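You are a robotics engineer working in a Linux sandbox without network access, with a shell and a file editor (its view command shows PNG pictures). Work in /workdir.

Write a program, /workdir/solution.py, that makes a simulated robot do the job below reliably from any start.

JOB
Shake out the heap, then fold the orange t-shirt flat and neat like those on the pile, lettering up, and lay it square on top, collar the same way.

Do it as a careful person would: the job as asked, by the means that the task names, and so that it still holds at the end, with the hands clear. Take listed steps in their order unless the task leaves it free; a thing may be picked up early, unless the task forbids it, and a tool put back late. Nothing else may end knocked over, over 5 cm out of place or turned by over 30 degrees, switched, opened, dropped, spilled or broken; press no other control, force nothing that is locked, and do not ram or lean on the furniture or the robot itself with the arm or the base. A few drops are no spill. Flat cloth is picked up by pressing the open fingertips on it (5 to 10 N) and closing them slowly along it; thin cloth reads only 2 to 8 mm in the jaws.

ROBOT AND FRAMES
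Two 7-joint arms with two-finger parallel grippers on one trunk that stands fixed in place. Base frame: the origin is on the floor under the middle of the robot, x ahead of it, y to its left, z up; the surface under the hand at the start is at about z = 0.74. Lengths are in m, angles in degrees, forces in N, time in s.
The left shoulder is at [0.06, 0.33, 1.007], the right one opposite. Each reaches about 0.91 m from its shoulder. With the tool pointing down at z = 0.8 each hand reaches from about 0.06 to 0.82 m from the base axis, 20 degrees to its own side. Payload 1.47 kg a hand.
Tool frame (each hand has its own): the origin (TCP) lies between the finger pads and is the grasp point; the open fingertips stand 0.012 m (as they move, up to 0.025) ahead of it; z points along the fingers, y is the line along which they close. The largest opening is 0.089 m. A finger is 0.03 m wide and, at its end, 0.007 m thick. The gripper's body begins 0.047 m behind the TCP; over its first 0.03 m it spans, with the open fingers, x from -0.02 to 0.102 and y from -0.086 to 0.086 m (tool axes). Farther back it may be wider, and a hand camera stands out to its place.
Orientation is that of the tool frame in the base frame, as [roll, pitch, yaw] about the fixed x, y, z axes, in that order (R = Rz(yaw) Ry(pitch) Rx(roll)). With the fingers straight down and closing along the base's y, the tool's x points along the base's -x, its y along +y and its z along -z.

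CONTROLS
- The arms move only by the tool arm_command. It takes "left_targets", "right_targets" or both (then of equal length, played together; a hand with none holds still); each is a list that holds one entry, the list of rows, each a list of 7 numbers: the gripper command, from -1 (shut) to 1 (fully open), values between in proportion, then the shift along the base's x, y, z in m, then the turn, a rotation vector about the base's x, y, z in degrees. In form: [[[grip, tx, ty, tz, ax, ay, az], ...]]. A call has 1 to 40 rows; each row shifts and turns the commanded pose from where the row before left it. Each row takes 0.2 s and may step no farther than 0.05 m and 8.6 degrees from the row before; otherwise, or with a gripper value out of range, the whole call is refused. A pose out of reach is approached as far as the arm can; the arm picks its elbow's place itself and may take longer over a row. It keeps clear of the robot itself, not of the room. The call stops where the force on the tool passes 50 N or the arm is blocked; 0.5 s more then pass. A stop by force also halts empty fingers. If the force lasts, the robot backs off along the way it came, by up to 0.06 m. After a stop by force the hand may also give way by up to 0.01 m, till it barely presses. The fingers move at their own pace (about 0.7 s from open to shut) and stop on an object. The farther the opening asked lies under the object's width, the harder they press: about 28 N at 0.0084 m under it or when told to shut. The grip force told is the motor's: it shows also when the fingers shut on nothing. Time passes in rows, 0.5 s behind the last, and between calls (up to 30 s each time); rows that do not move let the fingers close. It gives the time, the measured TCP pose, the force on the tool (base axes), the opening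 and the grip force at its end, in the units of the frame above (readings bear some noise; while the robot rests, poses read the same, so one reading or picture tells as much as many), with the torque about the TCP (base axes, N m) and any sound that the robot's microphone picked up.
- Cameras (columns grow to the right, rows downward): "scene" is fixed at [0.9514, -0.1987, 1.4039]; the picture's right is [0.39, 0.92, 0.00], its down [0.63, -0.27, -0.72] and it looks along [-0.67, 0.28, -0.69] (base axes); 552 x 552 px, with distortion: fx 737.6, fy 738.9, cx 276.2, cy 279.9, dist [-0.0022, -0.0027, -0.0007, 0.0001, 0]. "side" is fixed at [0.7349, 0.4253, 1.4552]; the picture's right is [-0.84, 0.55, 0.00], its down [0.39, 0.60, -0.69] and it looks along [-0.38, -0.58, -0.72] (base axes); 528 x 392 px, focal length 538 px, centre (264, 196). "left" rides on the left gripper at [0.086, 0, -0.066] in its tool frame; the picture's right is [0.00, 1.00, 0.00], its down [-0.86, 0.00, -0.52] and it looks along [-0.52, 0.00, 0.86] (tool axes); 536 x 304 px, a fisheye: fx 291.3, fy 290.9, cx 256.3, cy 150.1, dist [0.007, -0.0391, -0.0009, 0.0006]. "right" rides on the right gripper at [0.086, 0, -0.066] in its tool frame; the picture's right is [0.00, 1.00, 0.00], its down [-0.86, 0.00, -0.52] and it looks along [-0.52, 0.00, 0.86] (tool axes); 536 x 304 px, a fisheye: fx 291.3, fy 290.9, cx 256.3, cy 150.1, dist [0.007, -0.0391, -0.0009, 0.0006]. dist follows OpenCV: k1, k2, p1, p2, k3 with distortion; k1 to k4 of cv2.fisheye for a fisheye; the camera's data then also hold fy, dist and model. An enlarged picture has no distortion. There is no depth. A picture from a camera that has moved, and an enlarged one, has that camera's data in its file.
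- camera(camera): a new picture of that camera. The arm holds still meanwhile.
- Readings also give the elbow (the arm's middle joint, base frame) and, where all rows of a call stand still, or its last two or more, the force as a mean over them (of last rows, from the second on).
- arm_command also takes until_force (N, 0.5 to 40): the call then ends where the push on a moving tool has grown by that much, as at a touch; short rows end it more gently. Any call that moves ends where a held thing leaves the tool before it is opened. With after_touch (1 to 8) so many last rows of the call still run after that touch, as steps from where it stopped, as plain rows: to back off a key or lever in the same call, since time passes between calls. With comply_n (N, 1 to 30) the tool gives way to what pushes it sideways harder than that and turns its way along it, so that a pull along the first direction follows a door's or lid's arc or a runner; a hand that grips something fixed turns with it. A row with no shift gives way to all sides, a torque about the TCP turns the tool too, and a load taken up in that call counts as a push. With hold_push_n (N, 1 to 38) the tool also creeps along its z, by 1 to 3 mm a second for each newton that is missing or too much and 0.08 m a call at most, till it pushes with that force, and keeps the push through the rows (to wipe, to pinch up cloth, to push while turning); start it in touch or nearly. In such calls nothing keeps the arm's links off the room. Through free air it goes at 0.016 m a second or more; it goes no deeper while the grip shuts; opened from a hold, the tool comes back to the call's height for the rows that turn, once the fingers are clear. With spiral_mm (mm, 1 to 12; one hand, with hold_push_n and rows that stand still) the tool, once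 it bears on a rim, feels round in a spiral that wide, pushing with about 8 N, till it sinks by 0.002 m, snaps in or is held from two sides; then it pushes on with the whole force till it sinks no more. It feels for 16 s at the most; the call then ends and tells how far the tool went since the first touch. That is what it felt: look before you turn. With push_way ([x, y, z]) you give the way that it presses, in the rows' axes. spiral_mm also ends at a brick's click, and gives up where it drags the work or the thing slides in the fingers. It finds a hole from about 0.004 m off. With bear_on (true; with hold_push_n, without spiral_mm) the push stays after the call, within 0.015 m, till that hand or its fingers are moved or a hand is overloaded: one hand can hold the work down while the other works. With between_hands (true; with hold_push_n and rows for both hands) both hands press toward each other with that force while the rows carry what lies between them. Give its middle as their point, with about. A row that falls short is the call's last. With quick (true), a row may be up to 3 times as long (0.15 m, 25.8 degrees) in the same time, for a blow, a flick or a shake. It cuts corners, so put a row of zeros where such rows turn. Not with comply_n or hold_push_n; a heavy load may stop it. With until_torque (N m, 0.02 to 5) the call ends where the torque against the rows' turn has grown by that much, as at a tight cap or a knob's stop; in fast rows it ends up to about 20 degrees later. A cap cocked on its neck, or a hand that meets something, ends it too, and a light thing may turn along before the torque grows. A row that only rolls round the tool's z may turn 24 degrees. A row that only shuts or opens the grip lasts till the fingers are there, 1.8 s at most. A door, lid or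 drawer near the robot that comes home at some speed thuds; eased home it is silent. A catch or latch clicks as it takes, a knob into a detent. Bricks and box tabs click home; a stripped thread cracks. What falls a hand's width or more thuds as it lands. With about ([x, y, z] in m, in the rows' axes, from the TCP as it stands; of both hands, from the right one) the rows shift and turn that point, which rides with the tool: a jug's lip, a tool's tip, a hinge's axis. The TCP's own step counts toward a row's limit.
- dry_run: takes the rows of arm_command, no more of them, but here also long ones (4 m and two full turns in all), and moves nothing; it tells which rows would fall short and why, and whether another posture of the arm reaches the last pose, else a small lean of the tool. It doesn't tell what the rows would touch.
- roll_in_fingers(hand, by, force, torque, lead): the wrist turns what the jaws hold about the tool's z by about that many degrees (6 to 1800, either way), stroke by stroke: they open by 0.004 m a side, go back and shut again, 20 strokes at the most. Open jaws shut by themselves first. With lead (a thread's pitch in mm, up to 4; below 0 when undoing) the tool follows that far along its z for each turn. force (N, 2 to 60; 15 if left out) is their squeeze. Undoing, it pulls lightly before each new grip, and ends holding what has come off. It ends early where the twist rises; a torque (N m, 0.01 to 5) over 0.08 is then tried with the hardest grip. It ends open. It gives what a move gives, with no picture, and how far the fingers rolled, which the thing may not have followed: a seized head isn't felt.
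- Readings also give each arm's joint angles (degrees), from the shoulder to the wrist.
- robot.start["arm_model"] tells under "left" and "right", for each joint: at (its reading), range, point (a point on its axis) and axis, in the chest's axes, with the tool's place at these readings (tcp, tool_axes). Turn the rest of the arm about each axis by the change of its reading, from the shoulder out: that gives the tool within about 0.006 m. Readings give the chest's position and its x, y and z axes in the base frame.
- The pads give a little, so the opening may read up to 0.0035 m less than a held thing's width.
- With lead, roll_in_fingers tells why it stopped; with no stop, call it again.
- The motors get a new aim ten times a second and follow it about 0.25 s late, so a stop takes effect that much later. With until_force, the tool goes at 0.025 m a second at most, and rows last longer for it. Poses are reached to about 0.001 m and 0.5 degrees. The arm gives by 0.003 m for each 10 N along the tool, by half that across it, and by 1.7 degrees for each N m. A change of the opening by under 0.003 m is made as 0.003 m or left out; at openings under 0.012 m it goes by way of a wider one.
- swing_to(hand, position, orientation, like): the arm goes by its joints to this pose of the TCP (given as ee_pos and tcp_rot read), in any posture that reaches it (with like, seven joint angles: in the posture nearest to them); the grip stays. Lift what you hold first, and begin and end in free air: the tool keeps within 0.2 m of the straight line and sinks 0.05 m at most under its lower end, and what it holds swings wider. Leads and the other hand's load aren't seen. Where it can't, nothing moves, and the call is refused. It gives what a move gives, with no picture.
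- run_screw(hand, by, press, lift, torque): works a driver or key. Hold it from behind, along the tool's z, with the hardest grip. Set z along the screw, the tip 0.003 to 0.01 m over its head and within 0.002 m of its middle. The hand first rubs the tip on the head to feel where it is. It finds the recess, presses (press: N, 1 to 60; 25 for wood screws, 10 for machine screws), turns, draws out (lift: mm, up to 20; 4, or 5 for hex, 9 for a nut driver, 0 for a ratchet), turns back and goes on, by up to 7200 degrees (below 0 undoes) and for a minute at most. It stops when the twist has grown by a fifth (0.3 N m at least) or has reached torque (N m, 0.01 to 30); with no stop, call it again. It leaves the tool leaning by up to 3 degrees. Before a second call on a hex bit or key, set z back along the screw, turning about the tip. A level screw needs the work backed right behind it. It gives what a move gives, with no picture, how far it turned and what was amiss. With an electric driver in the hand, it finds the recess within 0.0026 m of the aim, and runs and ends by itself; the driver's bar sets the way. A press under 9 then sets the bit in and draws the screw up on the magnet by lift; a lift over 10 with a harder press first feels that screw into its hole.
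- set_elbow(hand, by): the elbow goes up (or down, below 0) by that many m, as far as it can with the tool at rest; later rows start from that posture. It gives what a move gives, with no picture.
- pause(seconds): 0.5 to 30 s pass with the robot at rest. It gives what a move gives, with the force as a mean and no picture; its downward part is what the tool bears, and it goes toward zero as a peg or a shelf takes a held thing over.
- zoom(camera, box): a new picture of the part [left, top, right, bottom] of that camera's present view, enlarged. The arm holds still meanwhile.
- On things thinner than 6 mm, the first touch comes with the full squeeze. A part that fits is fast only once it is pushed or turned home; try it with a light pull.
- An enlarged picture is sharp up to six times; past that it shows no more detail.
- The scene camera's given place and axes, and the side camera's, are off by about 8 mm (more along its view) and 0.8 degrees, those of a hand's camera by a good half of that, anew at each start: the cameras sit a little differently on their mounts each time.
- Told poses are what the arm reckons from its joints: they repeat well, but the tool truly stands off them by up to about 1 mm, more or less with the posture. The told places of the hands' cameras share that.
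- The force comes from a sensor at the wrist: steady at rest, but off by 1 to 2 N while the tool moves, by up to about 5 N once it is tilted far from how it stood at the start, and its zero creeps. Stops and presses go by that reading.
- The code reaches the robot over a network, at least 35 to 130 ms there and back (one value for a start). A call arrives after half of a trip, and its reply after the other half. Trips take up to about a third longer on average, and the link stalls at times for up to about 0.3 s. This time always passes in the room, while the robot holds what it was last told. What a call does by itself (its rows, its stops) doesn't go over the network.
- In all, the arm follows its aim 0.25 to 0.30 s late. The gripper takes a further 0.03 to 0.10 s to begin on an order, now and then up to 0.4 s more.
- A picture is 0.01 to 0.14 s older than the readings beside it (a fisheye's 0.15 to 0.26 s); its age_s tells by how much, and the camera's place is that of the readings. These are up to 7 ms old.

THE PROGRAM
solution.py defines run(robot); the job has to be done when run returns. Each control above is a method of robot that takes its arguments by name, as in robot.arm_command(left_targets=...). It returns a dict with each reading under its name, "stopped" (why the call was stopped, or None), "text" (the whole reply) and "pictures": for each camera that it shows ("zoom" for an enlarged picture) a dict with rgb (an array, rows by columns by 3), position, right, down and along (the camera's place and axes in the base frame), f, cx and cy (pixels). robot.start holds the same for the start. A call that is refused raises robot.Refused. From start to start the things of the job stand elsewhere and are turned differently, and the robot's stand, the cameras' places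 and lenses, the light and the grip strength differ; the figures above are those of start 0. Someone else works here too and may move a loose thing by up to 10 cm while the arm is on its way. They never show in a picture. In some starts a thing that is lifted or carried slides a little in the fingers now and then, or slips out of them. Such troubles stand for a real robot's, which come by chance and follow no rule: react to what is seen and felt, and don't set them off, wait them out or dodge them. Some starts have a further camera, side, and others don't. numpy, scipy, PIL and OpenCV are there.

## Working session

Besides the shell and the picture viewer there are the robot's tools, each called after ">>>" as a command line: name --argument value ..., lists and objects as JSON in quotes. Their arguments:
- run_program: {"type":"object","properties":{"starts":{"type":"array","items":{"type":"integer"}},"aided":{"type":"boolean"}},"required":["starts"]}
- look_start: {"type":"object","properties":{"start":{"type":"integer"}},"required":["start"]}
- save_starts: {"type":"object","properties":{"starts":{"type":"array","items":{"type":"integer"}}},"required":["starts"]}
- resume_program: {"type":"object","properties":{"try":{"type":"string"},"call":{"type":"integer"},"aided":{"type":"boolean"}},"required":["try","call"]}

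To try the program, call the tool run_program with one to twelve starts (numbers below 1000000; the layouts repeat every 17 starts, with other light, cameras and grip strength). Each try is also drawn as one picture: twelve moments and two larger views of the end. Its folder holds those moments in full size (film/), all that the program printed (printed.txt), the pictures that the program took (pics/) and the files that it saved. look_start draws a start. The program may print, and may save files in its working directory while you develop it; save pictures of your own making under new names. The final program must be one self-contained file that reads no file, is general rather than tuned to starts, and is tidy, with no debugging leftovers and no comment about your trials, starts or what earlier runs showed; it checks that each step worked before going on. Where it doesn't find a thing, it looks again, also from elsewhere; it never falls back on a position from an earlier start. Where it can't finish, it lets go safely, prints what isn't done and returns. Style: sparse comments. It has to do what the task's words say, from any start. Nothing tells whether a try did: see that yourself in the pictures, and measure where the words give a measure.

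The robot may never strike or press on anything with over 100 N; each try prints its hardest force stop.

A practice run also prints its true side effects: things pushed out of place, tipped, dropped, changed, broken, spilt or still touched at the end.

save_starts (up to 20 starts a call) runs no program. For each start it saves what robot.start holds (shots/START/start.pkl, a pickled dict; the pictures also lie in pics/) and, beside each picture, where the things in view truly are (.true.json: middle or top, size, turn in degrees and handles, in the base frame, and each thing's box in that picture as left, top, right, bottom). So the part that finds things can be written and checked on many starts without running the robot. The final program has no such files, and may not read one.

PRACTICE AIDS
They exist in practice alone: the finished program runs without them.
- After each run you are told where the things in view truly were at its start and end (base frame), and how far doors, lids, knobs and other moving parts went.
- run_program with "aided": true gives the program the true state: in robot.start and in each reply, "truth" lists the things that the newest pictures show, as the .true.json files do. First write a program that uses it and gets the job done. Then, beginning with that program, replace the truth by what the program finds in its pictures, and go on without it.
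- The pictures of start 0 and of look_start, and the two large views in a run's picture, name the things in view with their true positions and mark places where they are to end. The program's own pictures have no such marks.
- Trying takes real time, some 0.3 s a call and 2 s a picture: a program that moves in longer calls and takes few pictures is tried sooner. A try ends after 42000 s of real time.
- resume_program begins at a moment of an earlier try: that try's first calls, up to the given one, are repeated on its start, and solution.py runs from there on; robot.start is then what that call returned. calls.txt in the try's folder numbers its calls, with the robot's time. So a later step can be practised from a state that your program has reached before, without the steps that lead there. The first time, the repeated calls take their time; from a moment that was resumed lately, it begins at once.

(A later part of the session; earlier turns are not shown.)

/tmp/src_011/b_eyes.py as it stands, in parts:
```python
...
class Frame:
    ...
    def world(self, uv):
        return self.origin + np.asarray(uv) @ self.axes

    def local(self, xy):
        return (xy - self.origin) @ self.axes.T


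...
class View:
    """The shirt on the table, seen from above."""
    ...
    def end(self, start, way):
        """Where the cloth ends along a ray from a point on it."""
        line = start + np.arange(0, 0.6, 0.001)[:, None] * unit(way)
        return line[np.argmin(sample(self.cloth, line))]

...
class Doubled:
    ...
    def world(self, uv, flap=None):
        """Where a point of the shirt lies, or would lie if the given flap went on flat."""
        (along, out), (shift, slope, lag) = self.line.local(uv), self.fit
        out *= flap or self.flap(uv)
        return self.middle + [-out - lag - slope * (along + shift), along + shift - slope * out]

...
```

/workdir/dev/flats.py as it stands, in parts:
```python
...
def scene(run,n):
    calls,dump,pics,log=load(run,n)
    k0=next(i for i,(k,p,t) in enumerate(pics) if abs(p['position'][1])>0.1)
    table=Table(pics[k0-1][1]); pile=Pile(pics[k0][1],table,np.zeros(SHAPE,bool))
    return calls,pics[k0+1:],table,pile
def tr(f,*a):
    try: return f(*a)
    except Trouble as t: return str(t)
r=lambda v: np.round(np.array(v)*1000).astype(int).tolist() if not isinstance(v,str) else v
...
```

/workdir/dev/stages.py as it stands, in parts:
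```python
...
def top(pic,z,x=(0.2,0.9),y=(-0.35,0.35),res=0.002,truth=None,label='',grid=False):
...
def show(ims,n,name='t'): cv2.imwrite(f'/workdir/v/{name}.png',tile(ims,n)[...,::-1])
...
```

```bash
cd /workdir && cat dev/brief2.sh; cat dev/flats.py; cat dev/turns.py; cat dev/stages.py; cat dev/packets.py; ls runs | tail -15; dev/brief2.sh 011 | cut -c1-220 | head -150
```

```text
#!/bin/bash
cd /workdir; for d in $(ls -d runs/$1_start* | sort -t t -k3 -n); do f=$d/log.txt; echo "== $d $(grep -c swing_to $f) swings"; grep -E -B3 '^    !|TROUBLE|STOP' $f | grep -E '^\[|^    !|TROUBLE' | cut -c1-200; grep -A40 Traceback $f | tail -5 | cut -c1-200; done
import sys,time; sys.path.insert(0,'/workdir/dev')
from stages import *
def scene(run,n):
    calls,dump,pics,log=load(run,n)
    k0=next(i for i,(k,p,t) in enumerate(pics) if abs(p['position'][1])>0.1)
    table=Table(pics[k0-1][1]); pile=Pile(pics[k0][1],table,np.zeros(SHAPE,bool))
    return calls,pics[k0+1:],table,pile
def tr(f,*a):
    try: return f(*a)
    except Trouble as t: return str(t)
r=lambda v: np.round(np.array(v)*1000).astype(int).tolist() if not isinstance(v,str) else v
if __name__=='__main__':
  for n in sys.argv[2:]:
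    calls,pics,table,pile=scene(sys.argv[1],n)
    for k,p,t in pics:
        if abs(p['position'][1])>0.1:
            print(f's{n} c{k} pile faults',tr(lambda:np.round(pile.faults(p,table),3))); continue
        v=View(p,table,pile)
        if v.area<0.07: continue
        t0=time.time(); f=tr(Flat,v)
        if isinstance(f,str): print(f's{n} c{k} area {v.area:.3f}',f); continue
        print(f's{n} c{k} area {v.area:.3f} cpu {time.time()-t0:.1f} ang {f.frame.angle:.0f} letters u{r(f.letters[:,0])} v{r(f.letters[:,1])}',end=' ')
        for s in (1,-1):
            e=tr(f.edge,s)
            print(f'| {"open" if f.open[s] else "shut"} edge',e if isinstance(e,str) else r(e([0.03,0.43])),'fold',r(tr(f.fold,s)),'len',r(tr(lambda:norm(np.diff(f.ends(f.fold(s)),axis=0))[0])),('2nd %s'%r(tr(f.second_fold,s))) if f.open[s] else '',end=' ')
        m=tr(f.middle); print('|',m if isinstance(m,str) else ('mid',r(m.local(f.frame.world(f.letters.mean(0))))) ) if not any(f.open.values()) else print()
"""turns.py RUN starts: which corners the hands held at each hand-over"""
import sys; sys.path.insert(0,'/workdir/dev')
from stages import *
names=['H1','H2','S1','S2','NK']
for n in sys.argv[2:]:
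    calls,dump,pics,log=load(sys.argv[1],n); print('== s',n)
    T={k:t for k,_,_,_,t in dump}; lines=log.splitlines(); k=0
    def near(p,k):
        u=[u for u in T.get(k) or [] if u['name']=='orange t-shirt']
        if not u: return '?'
        C=np.array(u[0]['own_corners']+[u[0]['neck']]); d=norm(C[:,:len(p)]-p); o=np.argsort(d)
        return ' '.join(f'{names[i]}:{d[i]*1e3:.0f}' for i in o[:2] if d[i]<0.09 or i==o[0])
    for i,line in enumerate(lines):
        m=re.match(r'\[(\d+) ',line)
        if m: k=int(m[1])
        if line.startswith('> take_lowest'): h=line.split()[2]; mode='tl'; cams=[]
        if m and calls[k-1][0]=='camera' and calls[k-1][1]['camera'] in HANDS: cams.append(k)
        if line.startswith('  = take_lowest'):
            r=calls[cams[1]-2][2]; q=calls[k-1][2]; o=OTHER[h]
            tip=np.array(r[h+'_ee_pos'])-[0,0,0.02]
            print(f'  c{k} t={q["clock"]:.0f} {h[0]} holds [{near(tip,cams[1])}] w={r[h+"_width"]*1e3:.1f} L={line.split()[2]} -> {o[0]} takes [{near(np.array(q[o+"_ee_pos"][:2]),cams[1])}] w={q[o+"_width"]*1e3:.1f}',end='')
            nx=[c for c in calls[k:k+3] if c[1].get('until_force')==3.0]
            print('  span %.3f'%(norm(np.array(nx[0][2]['left_ee_pos'])-nx[0][2]['right_ee_pos'])-0.012) if nx else '')
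        if line.startswith('  = Doubled'): print('   ',line[line.index("'miss'"):].replace("'line': ('Frame', ",'')[:150])
        if line.startswith('TROUBLE') and ('take_lowest' in line or 'pinch' in line or 'untangle' in line or 'doubled' in line): print('   ',line)
"""stages.py RUN starts... : top views of all zoom pictures after the first"""
import sys,pickle,os,re
sys.path.insert(0,'/workdir/dev'); sys.path.insert(0,'/workdir')
import numpy as np, cv2
exec(open('/workdir/src/a_arms.py').read()+open('/workdir/src/b_eyes.py').read())
def load(run,n):
    d=f'/workdir/runs/{run}_start{n}'
    calls,dump,start=pickle.load(open(d+'/dump.pkl','rb'))
    log=open(d+'/log.txt').read()
    m=re.findall(r'= offset \[\s*(\S+)\s+(\S+?)\s*\]',log)
    off=np.array([float(x) for x in m[0]]) if m else np.zeros(2)
    pics=[]
    for k,name,kw,p,truth in dump:
        if name=='zoom':
            p=p['zoom']; pics.append((k,{**p,'position':np.array(p['position'])-[*off,0]},truth))
    return calls,dump,pics,log
def top(pic,z,x=(0.2,0.9),y=(-0.35,0.35),res=0.002,truth=None,label='',grid=False):
    X,Y=np.meshgrid(np.arange(x[1],x[0],-res),np.arange(y[1],y[0],-res),indexing='ij')
    im=lookup(pic,pic['rgb'],np.dstack([X,Y,X*0+z])).copy()
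    to=lambda p:(int(round((y[1]-p[1])/res)),int(round((x[1]-p[0])/res)))
    for u in truth or []:
        if u['name']=='orange t-shirt':
            for i,c in enumerate(u['own_corners']): cv2.circle(im,to(c),3,[(255,0,0),(0,255,0),(0,0,255),(255,255,255)][i],1)
    cv2.putText(im,label,(3,14),0,0.45,(255,255,0),1)
    return im,to
def tile(ims,n):
    h=max(i.shape[0] for i in ims); w=max(i.shape[1] for i in ims)
    out=np.zeros((-(-len(ims)//n)*h,n*w,3),np.uint8)
    for k,i in enumerate(ims): out[k//n*h:k//n*h+i.shape[0],k%n*w:k%n*w+i.shape[1]]=i
    return out
def show(ims,n,name='t'): cv2.imwrite(f'/workdir/v/{name}.png',tile(ims,n)[...,::-1])
def pinches(calls,k):
    for name,kw,r in calls[k:]:
        if name=='zoom' and 0: return []
        if 'hold_push_n' in kw: return [r[h+'_ee_pos'] for h in HANDS if h+'_targets' in kw],[r[h+'_width'] for h in HANDS if h+'_targets' in kw]
    return [],[]
if __name__=='__main__':
    ims=[]
    for n in sys.argv[3:]:
        calls,dump,pics,log=load(sys.argv[1],n)
        for k,p,t in pics[3:]:
            if abs(p['position'][1])>0.1: continue
            tr=[u for u in t or [] if u['name']=='orange t-shirt']
            if tr and tr[0].get('lies_open',1)<0.3: continue
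            im,to=top(p,0.744,res=0.0022,truth=t,label=f's{n} c{k}')
            P,W=pinches(calls,k)
            for q,w in zip(P,W): cv2.drawMarker(im,to(q),(0,255,255),0,8,1); cv2.putText(im,'%.1f'%(w*1000),to(q),0,0.4,(0,255,255),1)
            ims.append(im)
    show(ims,int(sys.argv[2]))
"""packets.py RUN COLS starts... : packets on the pile in the true pile's frame"""
import sys; sys.path.insert(0,'/workdir/dev')
from stages import *
import json,glob
PILES={0:(0.516,0.367,-92),1:(0.512,0.411,-84),2:(0.517,0.414,-107),3:(0.522,0.354,-85),4:(0.494,0.378,-68),5:(0.504,0.374,-71),6:(0.451,0.353,-116),7:(0.437,0.335,-89),8:(0.39,0.35,-93),9:(0.419,0.319,-105),10:(0.53,0.368,-96),11:(0.435,0.34,-78),12:(0.456,0.394,-95),13:(0.473,0.382,-88),14:(0.428,0.335,-94),15:(0.449,0.393,-82),16:(0.464,0.328,-98)}
def frame_of(n):
    if int(n)%17 not in PILES:
        for f in glob.glob(f'/workdir/shots/{int(n)%17}/**/*.true.json',recursive=True): print(open(f).read())
    x,y,a=PILES[int(n)%17]
    return Frame([x,y],a+90)
def local_view(pic,fr,z,res=0.001,half=0.17):
    V,U=np.meshgrid(np.arange(half,-half,-res),np.arange(-half,half,res),indexing='ij')
    im=lookup(pic,pic['rgb'],np.dstack([fr.world(np.dstack([U,V])),U*0+z])).copy()
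    return im,lambda uv:(int(round((uv[0]+half)/res)),int(round((half-uv[1])/res)))
if __name__=='__main__':
    ims=[]
    for n in sys.argv[3:]:
        calls,dump,pics,log=load(sys.argv[1],n); fr=frame_of(n)
        for m in re.finditer(r'\[(\d+) t=[^\n]*zoom[^\n]*\n(?:[^\[][^\n]*\n)*?  = faults ([^\n]*)',log):
            k,p,t=next(x for x in pics if x[0]==int(m[1]))
            im,to=local_view(p,fr,0.795,0.0008)
            cv2.rectangle(im,to(-FOLDED/2),to(FOLDED/2),(0,255,0),1)
            for u in t or []:
                if u['name']=='orange t-shirt':
                    for i,c in enumerate(u['own_corners']+[u['neck']]): cv2.circle(im,to(fr.local(np.array(c[:2]))),3,[(255,0,0),(0,255,0),(0,0,255),(255,255,255),(255,0,255)][i],1)
                    C=fr.local(np.array(u['corners'])[:,:2]); cv2.polylines(im,[np.array([to(c) for c in C])],True,(0,255,255),1)
                    print(n,'corners',np.round(C*1000).astype(int).tolist(),'neck',np.round(fr.local(np.array(u['neck'][:2]))*1000),'top',u['top_z'],'centre',np.round(fr.local(np.array(u['centre'][:2]))*1000),u['centre'][2],u['lies_open'])
            cv2.putText(im,f's{n} c{k} {m[2]}',(3,14),0,0.45,(255,255,0),1); ims.append(im)
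    show(ims,int(sys.argv[2]))
010_start7
010_start8
010_start9
011_start0
011_start1
011_start11
011_start12
011_start14
011_start15
011_start16
011_start2
011_start4
011_start5
011_start7
011_start8
== runs/011_start0 9 swings
[27 t=53.2] arm_command 7 {} 
[28 t=56.1] arm_command 2 {'until_force': 3.0} STOP stopped in row 2 (left hand): the force on the tool changed by as much as was asked; the commanded pose now lies on the row's line
[40 t=83.5] arm_command 8 {} 
[41 t=85.1] arm_command 1 {'until_force': 2.5} STOP stopped in row 1 (left hand): the force on the tool changed by as much as was asked; the commanded pose now lies on the row's line
[91 t=185.4] zoom left [([[0.619, 0.464, 0.787], [0.599, 0.327, 0.783], [0.57, 0.378, 0.791], [0.546, 0.338, 0.813]], [0.624, 0.389, 0.784], 0.28)]
TROUBLE in stack : the shirt doesn't lie neat and square on the pile
== runs/011_start1 7 swings
[34 t=71.6] arm_command 7 {} 
[35 t=72.9] arm_command 2 {'until_force': 3.0} STOP stopped in row 1 (right hand): the force on the tool changed by as much as was asked; the commanded pose now lies on the row's lin
[51 t=109.5] arm_command 7 {} 
[52 t=111.2] arm_command 2 {'until_force': 3.0} STOP stopped in row 1 (left hand): the force on the tool changed by as much as was asked; the commanded pose now lies on the row's line
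[66 t=142.6] arm_command 8 {} 
[67 t=144.8] arm_command 1 {'until_force': 2.5} STOP stopped in row 1 (left hand): the force on the tool changed by as much as was asked; the commanded pose now lies on the row's line
== runs/011_start2 2 swings
[26 t=56.7] arm_command 7 {} 
[27 t=58.4] arm_command 2 {'until_force': 3.0} STOP stopped in row 1 (left hand): the force on the tool changed by as much as was asked; the commanded pose now lies on the row's line
[43 t=98.7] arm_command 7 {} 
[44 t=101.0] arm_command 2 {'until_force': 3.0} STOP stopped in row 2 (right hand): the force on the tool changed by as much as was asked; the commanded pose now lies on the row's lin
[56 t=126.7] arm_command 6 {} 
[57 t=127.9] arm_command 1 {'until_force': 2.5} STOP stopped in row 1 (left hand): the force on the tool changed by as much as was asked; the commanded pose now lies on the row's line
[75 t=166.8] arm_command 7 {} 
[76 t=169.1] arm_command 2 {'until_force': 3.0} STOP stopped in row 2 (right hand): the force on the tool changed by as much as was asked; the commanded pose now lies on the row's lin
[85 t=183.4] zoom left [([[0.768, -0.277, 0.746], [0.711, 0.027, 0.755], [0.728, 0.265, 0.753], [0.702, -0.253, 0.752]], [0.618, 0.008, 0.75], 0.28)]
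TROUBLE in lay_doubled : the shirt's corners can't be made out
[104 t=231.4] arm_command 6 {} 
[105 t=233.9] arm_command 2 {'until_force': 3.0} STOP stopped in row 2 (right hand): the force on the tool changed by as much as was asked; the commanded pose now lies on the row's lin
== runs/011_start4 7 swings
[26 t=50.0] arm_command 7 {} 
[27 t=53.9] arm_command 2 {'until_force': 3.0} STOP stopped in row 2 (left hand): the force on the tool changed by as much as was asked; the commanded pose now lies on the row's line
[39 t=80.8] arm_command 8 {} 
[40 t=82.3] arm_command 1 {'until_force': 2.5} STOP stopped in row 1 (right hand): the force on the tool changed by as much as was asked; the commanded pose now lies on the row's lin
[115 t=228.3] arm_command 7 {} 
[116 t=230.8] arm_command 2 {'until_force': 3.0} STOP stopped in row 2 (left hand): the force on the tool changed by as much as was asked; the commanded pose now lies on the row's line
== runs/011_start5 3 swings
[26 t=57.1] arm_command 7 {} 
[27 t=59.6] arm_command 2 {'until_force': 3.0} STOP stopped in row 2 (right hand): the force on the tool changed by as much as was asked; the commanded pose now lies on the row's lin
[36 t=78.3] arm_command 6 {} 
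[37 t=80.9] arm_command 2 {'until_force': 3.0} STOP stopped in row 2 (right hand): the force on the tool changed by as much as was asked; the commanded pose now lies on the row's lin
[46 t=98.3] arm_command 6 {} 
[47 t=101.0] arm_command 2 {'until_force': 3.0} STOP stopped in row 2 (left hand): the force on the tool changed by as much as was asked; the commanded pose now lies on the row's line
[56 t=119.8] arm_command 7 {} 
[57 t=121.7] arm_command 2 {'until_force': 3.0} STOP stopped in row 1 (left hand): the force on the tool changed by as much as was asked; the commanded pose now lies on the row's line
[70 t=151.1] arm_command 6 {} 
[71 t=152.5] arm_command 2 {'until_force': 2.5} STOP stopped in row 1 (left hand): the force on the tool changed by as much as was asked; the commanded pose now lies on the row's line
[96 t=207.5] arm_command 7 {} 
[97 t=209.5] arm_command 2 {'until_force': 3.0} STOP stopped in row 2 (left hand): the force on the tool changed by as much as was asked; the commanded pose now lies on the row's line
[106 t=232.2] arm_command 7 {} 
[107 t=235.5] arm_command 2 {'until_force': 3.0} STOP stopped in row 2 (left hand): the force on the tool changed by as much as was asked; the commanded pose now lies on the row's line
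== runs/011_start7 6 swings
[26 t=61.3] arm_command 6 {} 
[27 t=64.5] arm_command 2 {'until_force': 3.0} STOP stopped in row 2 (left hand): the force on the tool changed by as much as was asked; the commanded pose now lies on the row's line
[39 t=92.2] arm_command 8 {} 
[40 t=94.4] arm_command 1 {'until_force': 2.5} STOP stopped in row 1 (right hand): the force on the tool changed by as much as was asked; the commanded pose now lies on the row's lin
== runs/011_start8 5 swings
[26 t=50.1] arm_command 7 {} 
[27 t=52.0] arm_command 2 {'until_force': 3.0} STOP stopped in row 1 (left hand): the force on the tool changed by as much as was asked; the commanded pose now lies on the row's line
[36 t=76.7] arm_command 6 {} 
[37 t=78.4] arm_command 2 {'until_force': 3.0} STOP stopped in row 1 (left hand): the force on the tool changed by as much as was asked; the commanded pose now lies on the row's line
[46 t=97.0] arm_command 7 {} 
[47 t=99.2] arm_command 2 {'until_force': 3.0} STOP stopped in row 1 (right hand): the force on the tool changed by as much as was asked; the commanded pose now lies on the row's lin
[56 t=118.5] arm_command 6 {} 
[57 t=120.8] arm_command 2 {'until_force': 3.0} STOP stopped in row 2 (left hand): the force on the tool changed by as much as was asked; the commanded pose now lies on the row's line
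[69 t=143.3] arm_command 8 {} 
[70 t=144.6] arm_command 1 {'until_force': 2.5} STOP stopped in row 1 (left hand): the force on the tool changed by as much as was asked; the commanded pose now lies on the row's line
== runs/011_start11 4 swings
[26 t=53.4] arm_command 7 {} 
[27 t=55.5] arm_command 2 {'until_force': 3.0} STOP stopped in row 2 (right hand): the force on the tool changed by as much as was asked; the commanded pose now lies on the row's lin
[36 t=80.3] arm_command 6 {} 
[37 t=84.2] arm_command 2 {'until_force': 3.0} STOP stopped in row 2 (left hand): the force on the tool changed by as much as was asked; the commanded pose now lies on the row's line
[49 t=105.7] arm_command 8 {} 
[50 t=107.7] arm_command 1 {'until_force': 2.5} STOP stopped in row 1 (right hand): the force on the tool changed by as much as was asked; the commanded pose now lies on the row's lin
== runs/011_start12 4 swings
[26 t=54.7] arm_command 7 {} 
[27 t=57.4] arm_command 2 {'until_force': 3.0} STOP stopped in row 2 (left hand): the force on the tool changed by as much as was asked; the commanded pose now lies on the row's line
[36 t=77.0] arm_command 6 {} 
[37 t=79.0] arm_command 2 {'until_force': 3.0} STOP stopped in row 1 (left hand): the force on the tool changed by as much as was asked; the commanded pose now lies on the row's line
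[46 t=97.1] arm_command 7 {} 
[47 t=98.8] arm_command 2 {'until_force': 3.0} STOP stopped in row 1 (right hand): the force on the tool changed by as much as was asked; the commanded pose now lies on the row's lin
[56 t=121.8] arm_command 7 {} 
[57 t=123.6] arm_command 2 {'until_force': 3.0} STOP stopped in row 1 (left hand): the force on the tool changed by as much as was asked; the commanded pose now lies on the row's line
[70 t=144.9] arm_command 8 {} 
[71 t=146.2] arm_command 1 {'until_force': 2.5} STOP stopped in row 1 (right hand): the force on the tool changed by as much as was asked; the commanded pose now lies on the row's lin
[81 t=158.4] zoom left [([[0.397, -0.246, 0.742], [0.69, -0.192, 0.743], [0.686, 0.194, 0.75], [0.498, 0.008, 0.741]], [0.406, 0.194, 0.745], 0.73)]
TROUBLE in __init__ : the shirt doesn't lie flat with its print up
[84 t=172.5] arm_command 7 {} 
[85 t=174.6] arm_command 1 {'until_force': 2.5} STOP stopped in row 1 (left hand): the force on the tool changed by as much as was asked; the commanded pose now lies on the row's line
== runs/011_start14 3 swings
[26 t=61.7] arm_command 7 {} 
[27 t=64.6] arm_command 2 {'until_force': 3.0} STOP stopped in row 2 (right hand): the force on the tool changed by as much as was asked; the commanded pose now lies on the row's lin
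[39 t=91.5] arm_command 8 {} 
[40 t=93.7] arm_command 1 {'until_force': 2.5} STOP stopped in row 1 (right hand): the force on the tool changed by as much as was asked; the commanded pose now lies on the row's lin
== runs/011_start15 5 swings
[27 t=54.1] arm_command 6 {} 
[28 t=56.5] arm_command 2 {'until_force': 3.0} STOP stopped in row 2 (left hand): the force on the tool changed by as much as was asked; the commanded pose now lies on the row's line
[37 t=75.0] arm_command 7 {} 
[38 t=76.8] arm_command 2 {'until_force': 3.0} STOP stopped in row 1 (right hand): the force on the tool changed by as much as was asked; the commanded pose now lies on the row's lin
[47 t=100.0] arm_command 7 {} 
[48 t=102.0] arm_command 2 {'until_force': 3.0} STOP stopped in row 2 (right hand): the force on the tool changed by as much as was asked; the commanded pose now lies on the row's lin
[60 t=129.2] arm_command 8 {} 
[61 t=130.4] arm_command 1 {'until_force': 2.5} STOP stopped in row 1 (left hand): the force on the tool changed by as much as was asked; the commanded pose now lies on the row's line
TROUBLE in ends : the shirt isn't smooth
[74 t=160.8] arm_command 6 {} 
[75 t=162.8] arm_command 1 {'until_force': 2.5} STOP stopped in row 1 (right hand): the force on the tool changed by as much as was asked; the commanded pose now lies on the row's lin
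== runs/011_start16 4 swings
[19 t=41.6] arm_command 7 {} 
[20 t=43.7] arm_command 2 {'until_force': 3.0} STOP stopped in row 2 (left hand): the force on the tool changed by as much as was asked; the commanded pose now lies on the row's line
[29 t=61.0] arm_command 6 {} 
[30 t=63.6] arm_command 2 {'until_force': 3.0} STOP stopped in row 2 (right hand): the force on the tool changed by as much as was asked; the commanded pose now lies on the row's lin
[42 t=89.8] arm_command 8 {} 
[43 t=91.9] arm_command 1 {'until_force': 2.5} STOP stopped in row 1 (right hand): the force on the tool changed by as much as was asked; the commanded pose now lies on the row's lin
TROUBLE in middle : the print isn't in the middle
TROUBLE in edge : an edge isn't straight
TROUBLE in edge : an edge isn't straight
[90 t=185.3] arm_command 6 {} 
[91 t=186.9] arm_command 1 {'until_force': 2.5} STOP stopped in row 1 (right hand): the force on the tool changed by as much as was asked; the commanded pose now lies on the row's lin
TROUBLE in edge : an edge isn't straight
```

```bash
cd /workdir && python3 dev/turns.py 011 0 1 2 4 5 7 8 11 12 14 15 16 2>&1 | cut -c1-200; python3 /tmp/neck.py 011 0 1 4 7 8 11 12 14 15 16 2>&1 | cut -c1-200
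```

```text
== s 0
  c19 t=36 r holds [S2:25] w=8.3 L=0.44 -> l takes [S1:15] w=4.5
  c26 t=50 l holds [S1:18] w=3.2 L=0.6 -> r takes [H1:28 S2:63] w=4.0  span 0.570
    'miss': 0.006, 'held': [[-0.175, 0.0], [0.268, 0.345]], [0.047, 0.172], 127.911), 'fit': [0.01, -0.12, -0.015]}
  c115 t=240 l holds [NK:67] w=3.2 L=0.536 -> r takes [H1:22] w=6.1
  c122 t=257 r holds [H1:17] w=4.8 L=0.568 -> l takes [S1:14 NK:68] w=6.4
== s 1
  c19 t=38 r holds [S2:27] w=7.9 L=0.45 -> l takes [S1:13] w=4.4
  c26 t=51 l holds [S1:10] w=3.5 L=0.514 -> r takes [S2:17 H1:71] w=7.9
  c33 t=69 r holds [S2:15] w=7.3 L=0.6 -> l takes [S1:19 H2:75] w=6.4  span 0.461
  c43 t=88 l holds [S1:138] w=4.0 L=0.448 -> r takes [S2:19 H1:90] w=4.4
  c50 t=107 r holds [S2:20] w=4.0 L=0.6 -> l takes [H2:24 S1:55] w=3.5  span 0.508
    'miss': 0.009, 'held': [[-0.175, 0.0], [0.268, 0.345]], [0.047, 0.172], -52.089), 'fit': [-0.01, 0.12, -0.003]}
== s 2
  c18 t=40 r holds [S2:30] w=8.1 L=0.408 -> l takes [S1:16 H2:70] w=3.6
  c25 t=54 l holds [S1:13] w=3.1 L=0.6 -> r takes [H1:12 S2:65] w=9.1  span 0.509
  c35 t=77 r holds [H1:25] w=6.5 L=0.538 -> l takes [S1:11] w=4.7
  c42 t=96 l holds [S1:14] w=4.4 L=0.6 -> r takes [H1:18 S2:37] w=6.0  span 0.538
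    'miss': 0.016, 'held': [[-0.175, 0.0], [0.148, 0.435]], [-0.013, 0.218], 143.405), 'fit': [-0.02, -0.12, -0.07]}
  c74 t=164 r holds [S2:11 H1:21] w=6.0 L=0.6 -> l takes [S1:15 H2:82] w=3.6  span 0.539
    'miss': 0.031, 'held': [[-0.175, 0.0], [0.102, 0.458]], [-0.037, 0.229], 148.852), 'fit': [0.0, -0.12, -0.07]}
    TROUBLE in lay_doubled : the shirt's corners can't be made out
  c96 t=211 r holds [NK:30] w=3.9 L=0.432 -> l takes [H1:24] w=3.6
  c103 t=229 l holds [H1:7] w=3.6 L=0.6 -> r takes [S1:63] w=6.0  span 0.545
    'miss': 0.017, 'held': [[-0.175, 0.0], [0.208, 0.39]], [0.017, 0.195], -44.481), 'fit': [0.0, 0.12, -0.037]}
== s 4
  c18 t=34 r holds [S2:24] w=8.3 L=0.432 -> l takes [S1:13 H2:66] w=4.7
  c25 t=48 l holds [S1:11] w=3.9 L=0.564 -> r takes [H1:19] w=3.6  span 0.588
    'miss': 0.006, 'held': [[-0.175, 0.0], [0.268, 0.345]], [0.047, 0.172], 127.911), 'fit': [0.01, -0.06, -0.025]}
  c114 t=225 l holds [NK:39] w=3.1 L=0.6 -> r takes [H1:16] w=4.4  span 0.546
    'miss': 0.011, 'held': [[-0.175, 0.0], [0.055, 0.48]], [-0.06, 0.24], 154.398), 'fit': [-0.01, 0.06, -0.033]}
== s 5
  c18 t=40 r holds [S2:25] w=7.9 L=0.426 -> l takes [S1:15] w=6.3
  c25 t=54 l holds [S1:23] w=5.9 L=0.57 -> r takes [S2:10 H1:54] w=5.3  span 0.514
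  c35 t=76 r holds [S2:17 H1:50] w=5.0 L=0.576 -> l takes [S1:16] w=4.0  span 0.527
  c45 t=96 l holds [S1:15] w=3.6 L=0.56 -> r takes [H1:22 S2:45] w=6.9  span 0.517
  c55 t=117 r holds [S2:20 H1:22] w=5.3 L=0.6 -> l takes [S1:17] w=4.3  span 0.516
    'miss': 0.017, 'held': [[-0.175, 0.0], [0.148, 0.435]], [-0.013, 0.218], 143.405), 'fit': [-0.02, -0.12, -0.065]}
  c88 t=190 l holds [S1:17] w=4.0 L=0.528 -> r takes [H1:30] w=6.3
  c95 t=205 r holds [H1:52] w=5.3 L=0.6 -> l takes [S1:17] w=4.0  span 0.526
  c105 t=230 l holds [S1:11] w=3.6 L=0.6 -> r takes [H1:19 S2:81] w=4.3  span 0.586
    'miss': 0.005, 'held': [[-0.175, 0.0], [0.268, 0.345]], [0.047, 0.172], 127.911), 'fit': [-0.02, 0, -0.047]}
== s 7
  c18 t=43 r holds [S2:15] w=4.5 L=0.456 -> l takes [H2:19 S1:49] w=3.6
  c25 t=59 l holds [H2:14] w=3.6 L=0.6 -> r takes [S2:15] w=3.9  span 0.584
    'miss': 0.007, 'held': [[-0.175, 0.0], [0.268, 0.345]], [0.047, 0.172], -52.089), 'fit': [-0.01, 0.12, -0.029]}
== s 8
  c18 t=34 r holds [S2:24] w=8.1 L=0.43 -> l takes [S1:21 H2:34] w=8.4
  c25 t=47 l holds [S1:27 H2:29] w=6.7 L=0.592 -> r takes [S2:18] w=4.1  span 0.514
  c35 t=74 r holds [S2:19] w=3.2 L=0.594 -> l takes [H2:18 S1:28] w=6.5  span 0.507
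  c45 t=94 l holds [H2:24 S1:38] w=4.9 L=0.578 -> r takes [S2:20] w=4.1  span 0.509
  c55 t=116 r holds [S2:23] w=4.1 L=0.6 -> l takes [H2:34] w=4.3  span 0.541
    'miss': 0.01, 'held': [[-0.175, 0.0], [0.268, 0.345]], [0.047, 0.172], -52.089), 'fit': [0.04, 0, -0.07]}
== s 11
  c18 t=37 r holds [S2:30] w=8.0 L=0.44 -> l takes [H2:21 S1:31] w=6.0
  c25 t=51 l holds [H2:17 S1:33] w=4.4 L=0.6 -> r takes [S2:20] w=4.0  span 0.528
  c35 t=78 r holds [S2:25] w=3.6 L=0.56 -> l takes [H2:26 S1:68] w=3.2  span 0.576
    'miss': 0.008, 'held': [[-0.175, 0.0], [0.208, 0.39]], [0.017, 0.195], -44.481), 'fit': [0.02, 0, 0.016]}
== s 12
  c18 t=33 r holds [S2:28] w=3.6 L=0.508 -> l takes [S1:25 H2:36] w=4.0
  c25 t=52 l holds [S1:23] w=3.6 L=0.552 -> r takes [S2:23 H1:40] w=7.9  span 0.511
  c35 t=75 r holds [S2:18 H1:33] w=7.6 L=0.584 -> l takes [S1:16] w=3.2  span 0.508
  c45 t=95 l holds [S1:11] w=2.9 L=0.6 -> r takes [H1:26 S2:79] w=4.0  span 0.510
  c55 t=119 r holds [H1:29] w=3.6 L=0.6 -> l takes [S1:28] w=4.9  span 0.519
    'miss': 0.014, 'held': [[-0.175, 0.0], [0.208, 0.39]], [0.017, 0.195], 135.519), 'fit': [-0.03, 0.06, -0.069]}
== s 14
  c18 t=45 r holds [S2:30] w=7.2 L=0.452 -> l takes [H2:29 S1:43] w=4.4
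  c25 t=59 l holds [H2:27 S1:28] w=4.0 L=0.6 -> r takes [S2:17] w=4.0  span 0.565
    'miss': 0.007, 'held': [[-0.175, 0.0], [0.268, 0.345]], [0.047, 0.172], -52.089), 'fit': [0.0, 0.12, -0.028]}
== s 15
  c19 t=37 r holds [S2:29] w=8.0 L=0.416 -> l takes [S1:26 H2:58] w=4.9
  c26 t=51 l holds [S1:22] w=3.8 L=0.574 -> r takes [S2:15 H1:43] w=4.9  span 0.519
  c36 t=72 r holds [S2:12 H1:57] w=4.6 L=0.6 -> l takes [S1:16] w=5.3  span 0.511
  c46 t=98 l holds [S1:12] w=4.9 L=0.6 -> r takes [H1:17 S2:82] w=7.3  span 0.526
    'miss': 0.008, 'held': [[-0.175, 0.0], [0.268, 0.345]], [0.047, 0.172], 127.911), 'fit': [-0.03, 0.06, -0.068]}
== s 16
  c18 t=40 r holds [S1:16] w=6.0 L=0.592 -> l takes [H1:25] w=4.8  span 0.525
  c28 t=59 l holds [H1:26] w=4.4 L=0.6 -> r takes [S1:26] w=4.1  span 0.554
    'miss': 0.009, 'held': [[-0.175, 0.0], [0.208, 0.39]], [0.017, 0.195], -44.481), 'fit': [0.02, 0.06, -0.031]}
s0 c51 true neck [-5, 459] print 15 fit (3, 'rms 1.6', 43, -9) pinch 123 edges ['open', -95]
s0 c62 true neck [-13, 469] print 7 fit (2, 'rms 2.4', 46, -1) pinch -76 edges [121, 'open']
s0 c75 true neck [-21, 469] print 15 fit (0, 'rms 2.2', 42, 1) pinch  edges [125, -75]
s1 c77 true neck [-7, 462] print -7 fit (-3, 'rms 2.5', 45, -8) pinch -116 edges [101, 'open']
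s1 c88 true neck [6, 470] print -3 fit (-3, 'rms 1.8', 46, 0) pinch 86 edges ['open', -109]
s1 c99 true neck [21, 468] print -13 fit (-5, 'rms 1.9', 45, 0) pinch  edges [78, -128]
s4 c50 true neck [2, 459] print -4 fit (-4, 'rms 1.6', 42, -3) pinch 105 edges ['open', -128]
s4 c61 true neck [4, 465] print 1 fit (0, 'rms 2.2', 46, 1) pinch -92 edges [105, 'open']
s4 c72 true neck [-7, 468] print 8 fit (-2, 'rms 1.7', 46, 6) pinch  edges [113, -90]
s4 c126 true neck [70, 424] print -1 fit (-30, 'rms 5.4', 40, -1) pinch -49 edges [29, '?']
s7 c50 true neck [-23, 466] print 4 fit (2, 'rms 1.9', 42, -2) pinch -105 edges [129, 'open']
s7 c61 true neck [-7, 464] print 8 fit (1, 'rms 1.8', 45, -8) pinch 100 edges ['open', -95]
s7 c73 true neck [3, 473] print -1 fit (2, 'rms 1.6', 46, 4) pinch  edges [99, -108]
s8 c80 true neck [-24, 457] print -4 fit (-5, 'rms 1.8', 46, -12) pinch -109 edges [131, 'open']
s8 c91 true neck [-4, 461] print 3 fit (-4, 'rms 1.7', 46, -6) pinch 92 edges ['open', -104]
s8 c103 true neck [6, 465] print -5 fit (-2, 'rms 1.4', 45, -3) pinch  edges [81, -106]
s11 c60 true neck [-31, 457] print 7 fit (-9, 'rms 1.7', 23, -11) pinch -102 edges [137, 'open']
s11 c71 true neck [-8, 457] print 9 fit (1, 'rms 1.6', 46, -11) pinch 108 edges ['open', -86]
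s11 c82 true neck [-3, 458] print -3 fit (4, 'rms 2.6', 46, -10) pinch  edges [102, -93]
s12 c67 true neck [-104, 294] print 125 fit (65, 'rms 3.2', 24, -11) pinch  edges ['?', '?']
s12 c94 true neck [11, 464] print -1 fit (4, 'rms 3.1', 46, 4) pinch -106 edges [141, 'open']
s12 c105 true neck [-4, 463] print 8 fit (1, 'rms 1.8', 46, 4) pinch 97 edges ['open', -103]
s12 c116 true neck [12, 467] print -4 fit (3, 'rms 1.6', 43, 9) pinch  edges [83, -117]
s14 c50 true neck [-16, 465] print 3 fit (3, 'rms 1.6', 39, -4) pinch -105 edges [120, 'open']
s14 c61 true neck [-9, 464] print 6 fit (-1, 'rms 1.7', 45, -4) pinch 101 edges ['open', -95]
s14 c73 true neck [5, 473] print -6 fit (1, 'rms 1.7', 45, 6) pinch  edges [88, -105]
s15 c71 true neck [-123, 437] print 62 fit (122, 'rms 4.1', 46, -4) pinch 161 edges ['?', 'open']
s15 c84 true neck [-39, 469] print 19 fit (4, 'rms 3.2', 46, 6) pinch -87 edges [157, 'open']
s15 c95 true neck [-6, 468] print 12 fit (4, 'rms 3.4', 45, 5) pinch 118 edges ['open', -85]
s15 c106 true neck [2, 474] print 4 fit (4, 'rms 3.4', 45, 12) pinch  edges [108, -97]
s16 c53 true neck [-1, 447] print 38 fit None pinch 125 edges ['open', -115]
s16 c64 true neck [-15, 464] print 8 fit None pinch -74 edges [125, 'open']
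s16 c76 true neck [-25, 463] print 10 fit None pinch 119 edges [133, -73]
s16 c87 true neck [-11, 466] print 5 fit (-20, 'rms 2.1', 12, -17) pinch -141 edges [127, 'open']
s16 c100 true neck [29, 458] print 7 fit None pinch 109 edges ['open', -140]
s16 c111 true neck [-1, 468] print -6 fit (0, 'rms 1.9', 46, -2) pinch -106 edges ['?', 'open']
s16 c123 true neck [-1, 462] print 14 fit None pinch 98 edges ['open', -99]
```

```bash
cd /workdir && python3 dev/packets.py 011 4 0 1 4 7 8 11 14 15 12
```

```text
0 corners [[-85, -122], [99, -112], [114, 101], [-119, 97]] neck [-26. 107.] top 0.82 centre [ -1. -13.] 0.797 0.28
1 corners [[-92, -134], [95, -128], [111, 85], [-96, 88]] neck [26. 94.] top 0.82 centre [  1. -24.] 0.797 0.28
4 corners [[-94, -128], [86, -124], [99, 96], [-119, 103]] neck [-12.  92.] top 0.818 centre [ -5. -22.] 0.795 0.28
7 corners [[-112, -119], [84, -126], [112, 95], [-119, 94]] neck [ 12. 108.] top 0.816 centre [ -4. -12.] 0.792 0.3
8 corners [[102, -120], [113, 98], [-114, 100], [-92, -119]] neck [  6. 108.] top 0.823 centre [  2. -12.] 0.793 0.29
11 corners [[-106, -128], [96, -127], [112, 95], [-111, 100]] neck [-10.  94.] top 0.813 centre [ -3. -21.] 0.793 0.28
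14 corners [[93, -123], [109, 87], [-104, 100], [-104, -116]] neck [ 9. 99.] top 0.82 centre [  2. -15.] 0.794 0.28
15 corners [[-81, -125], [100, -112], [98, 91], [-85, 118]] neck [-20. 106.] top 0.821 centre [ -4. -18.] 0.797 0.27
```

View /workdir/v/t.png

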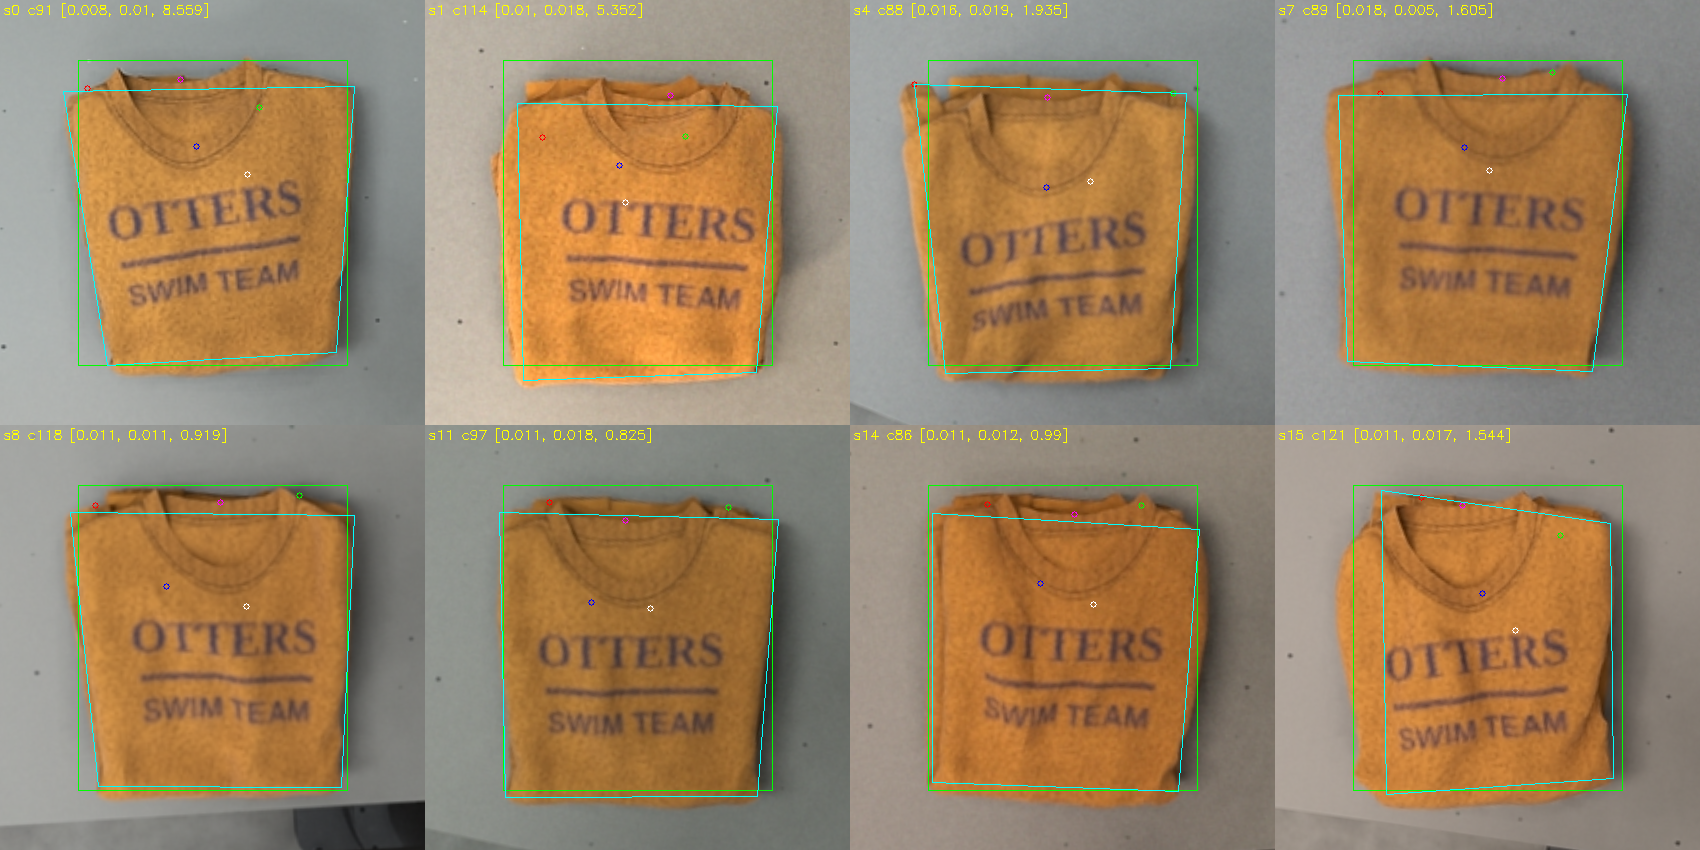

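```bash
cd /workdir && cat > /tmp/widths.py <<'E'
import sys; sys.path.insert(0,'/workdir/dev')
from flats import *
ims=[]
for n in sys.argv[2:]:
    calls,pics,table,pile=scene(sys.argv[1],n)
    print('pile',r([pile.width,pile.length]))
    for k,p,t in pics:
        if abs(p['position'][1])>0.1: continue
        v=View(p,table,pile)
        if v.area<0.085: continue
        f=tr(Flat,v)
        if isinstance(f,str) or any(f.open.values()): continue
        vs=[0.03,0.1,0.17,0.24,0.3,0.36,0.42]
        E=np.array([[f.frame.local(v.end(f.frame.world([0,x]),s*f.frame.axes[0]))[0] for x in vs] for s in (1,-1)])
        print(f's{n} c{k} widths',r(E[0]-E[1]),'mid',r(E.mean(0)))
        im,to=top(p,0.744,x=(0.36,0.72),y=(-0.33,0.3),res=0.0013,truth=t,label=f's{n} c{k}'); ims.append(im)
show(ims,3)
E
python3 /tmp/widths.py 011 0 1 4 7 8 11 12 14 15 16; ls runs/011_start8; tail -30 runs/011_start8/printed.txt; grep -il "someone\|moved" runs/*/*.txt | head
```

```text
pile [204, 234]
s0 c75 widths [215, 211, 195, 200, 201, 206, 206] mid [-5, 2, 6, 2, 3, 3, 3]
pile [209, 235]
s1 c99 widths [217, 213, 211, 208, 207, 209, 211] mid [8, 5, 3, 2, 0, -1, -1]
pile [210, 236]
s4 c72 widths [220, 215, 213, 207, 206, 205, 209] mid [2, 2, 3, 2, 5, 3, 1]
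s4 c126 widths [208, 249, 221, 214, 184, 217, 231] mid [25, -6, -2, -1, 13, -1, -5]
pile [210, 232]
s7 c73 widths [216, 214, 214, 206, 206, 211, 216] mid [-2, -3, -3, -3, -3, -1, 2]
pile [207, 236]
s8 c103 widths [217, 213, 203, 198, 193, 195, 197] mid [1, -1, -3, -3, -5, -6, -4]
pile [208, 231]
s11 c82 widths [215, 209, 201, 195, 193, 202, 204] mid [-2, 0, 0, 1, 0, 1, 6]
pile [214, 239]
s12 c67 widths [106, 229, 229, 232, 201, 193, 129] mid [-44, -1, -10, -14, -2, -1, 28]
s12 c116 widths [213, 209, 208, 202, 199, 204, 213] mid [-1, -2, -2, -3, -5, -4, -4]
pile [210, 238]
s14 c73 widths [216, 207, 200, 195, 195, 197, 208] mid [0, -1, -4, -3, -3, -2, 0]
pile [213, 236]
s15 c106 widths [211, 213, 209, 206, 205, 207, 213] mid [1, -2, 1, 3, 6, 6, 9]
pile [211, 236]
s16 c76 widths [217, 213, 208, 205, 208, 212, 209] mid [-1, 2, 4, 6, 4, 2, 1]
calls.txt
dump.pkl
film
film.png
log.txt
pics
printed.txt
solution.py
runs/004_start3/printed.txt
runs/004_start8/printed.txt
runs/007_start0/log.txt
runs/007_start4/log.txt
runs/007_start8/log.txt
```

View /workdir/v/t.png

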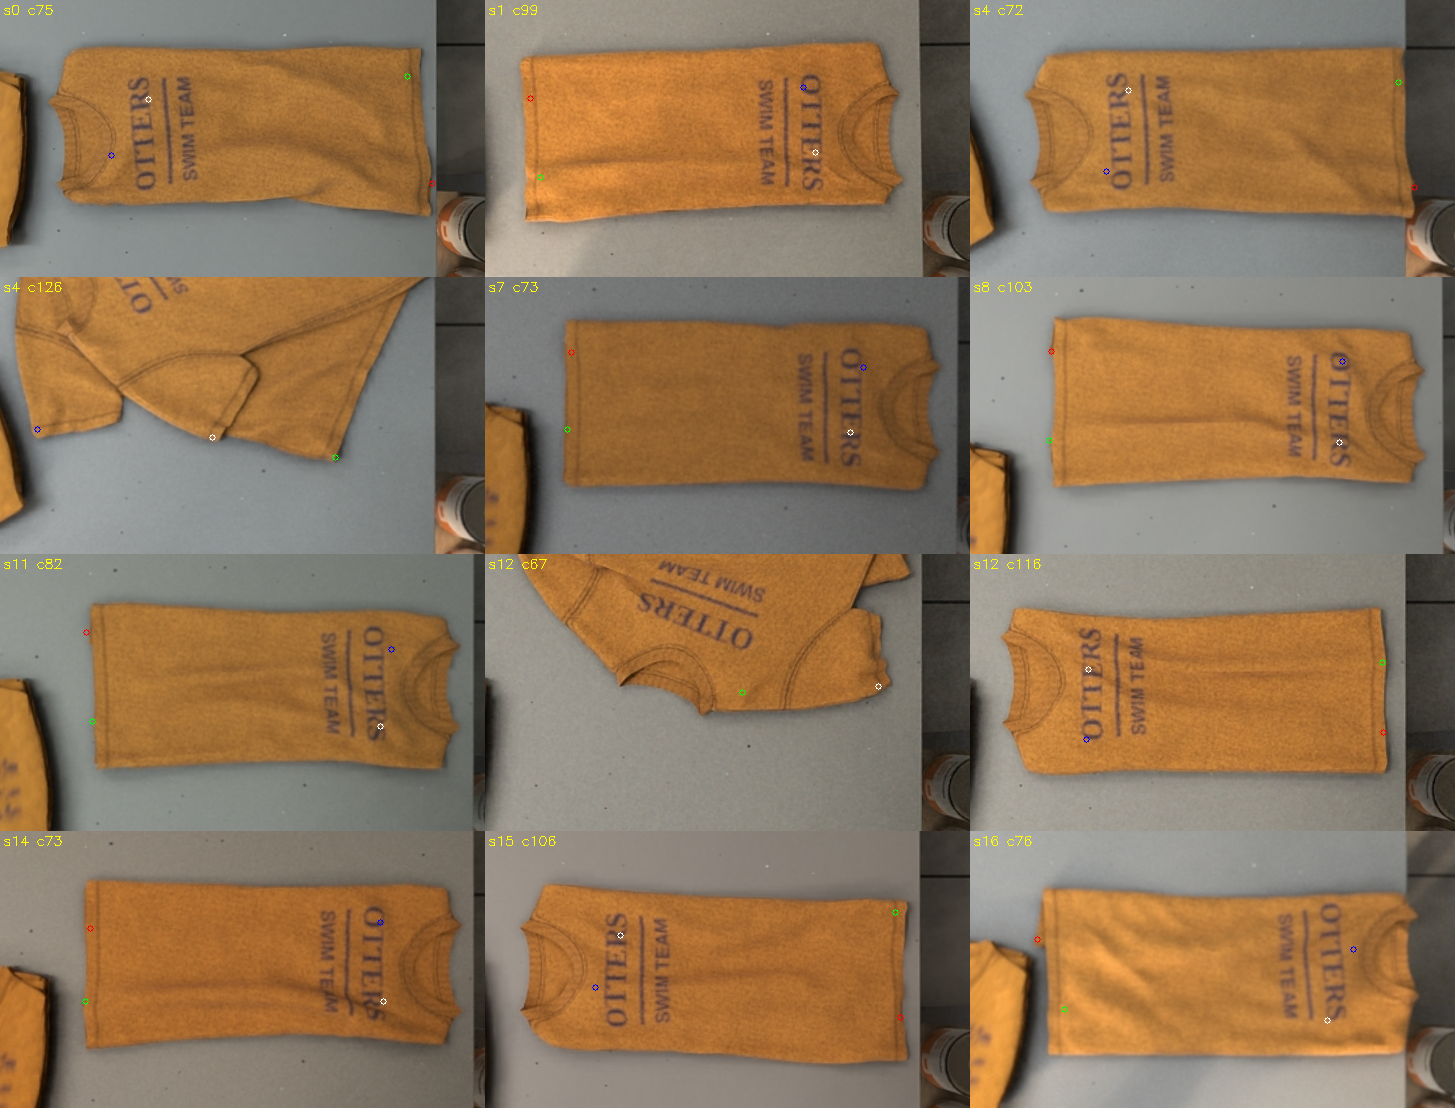

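```bash
cd /workdir && grep -ih "someone\|moved" runs/004_start3/printed.txt runs/007_start0/log.txt | cut -c1-300 | head -5
```

```text
Refused: row 1 steps farther than a row can; nothing moved
Refused: it found no way there; nothing moved
```

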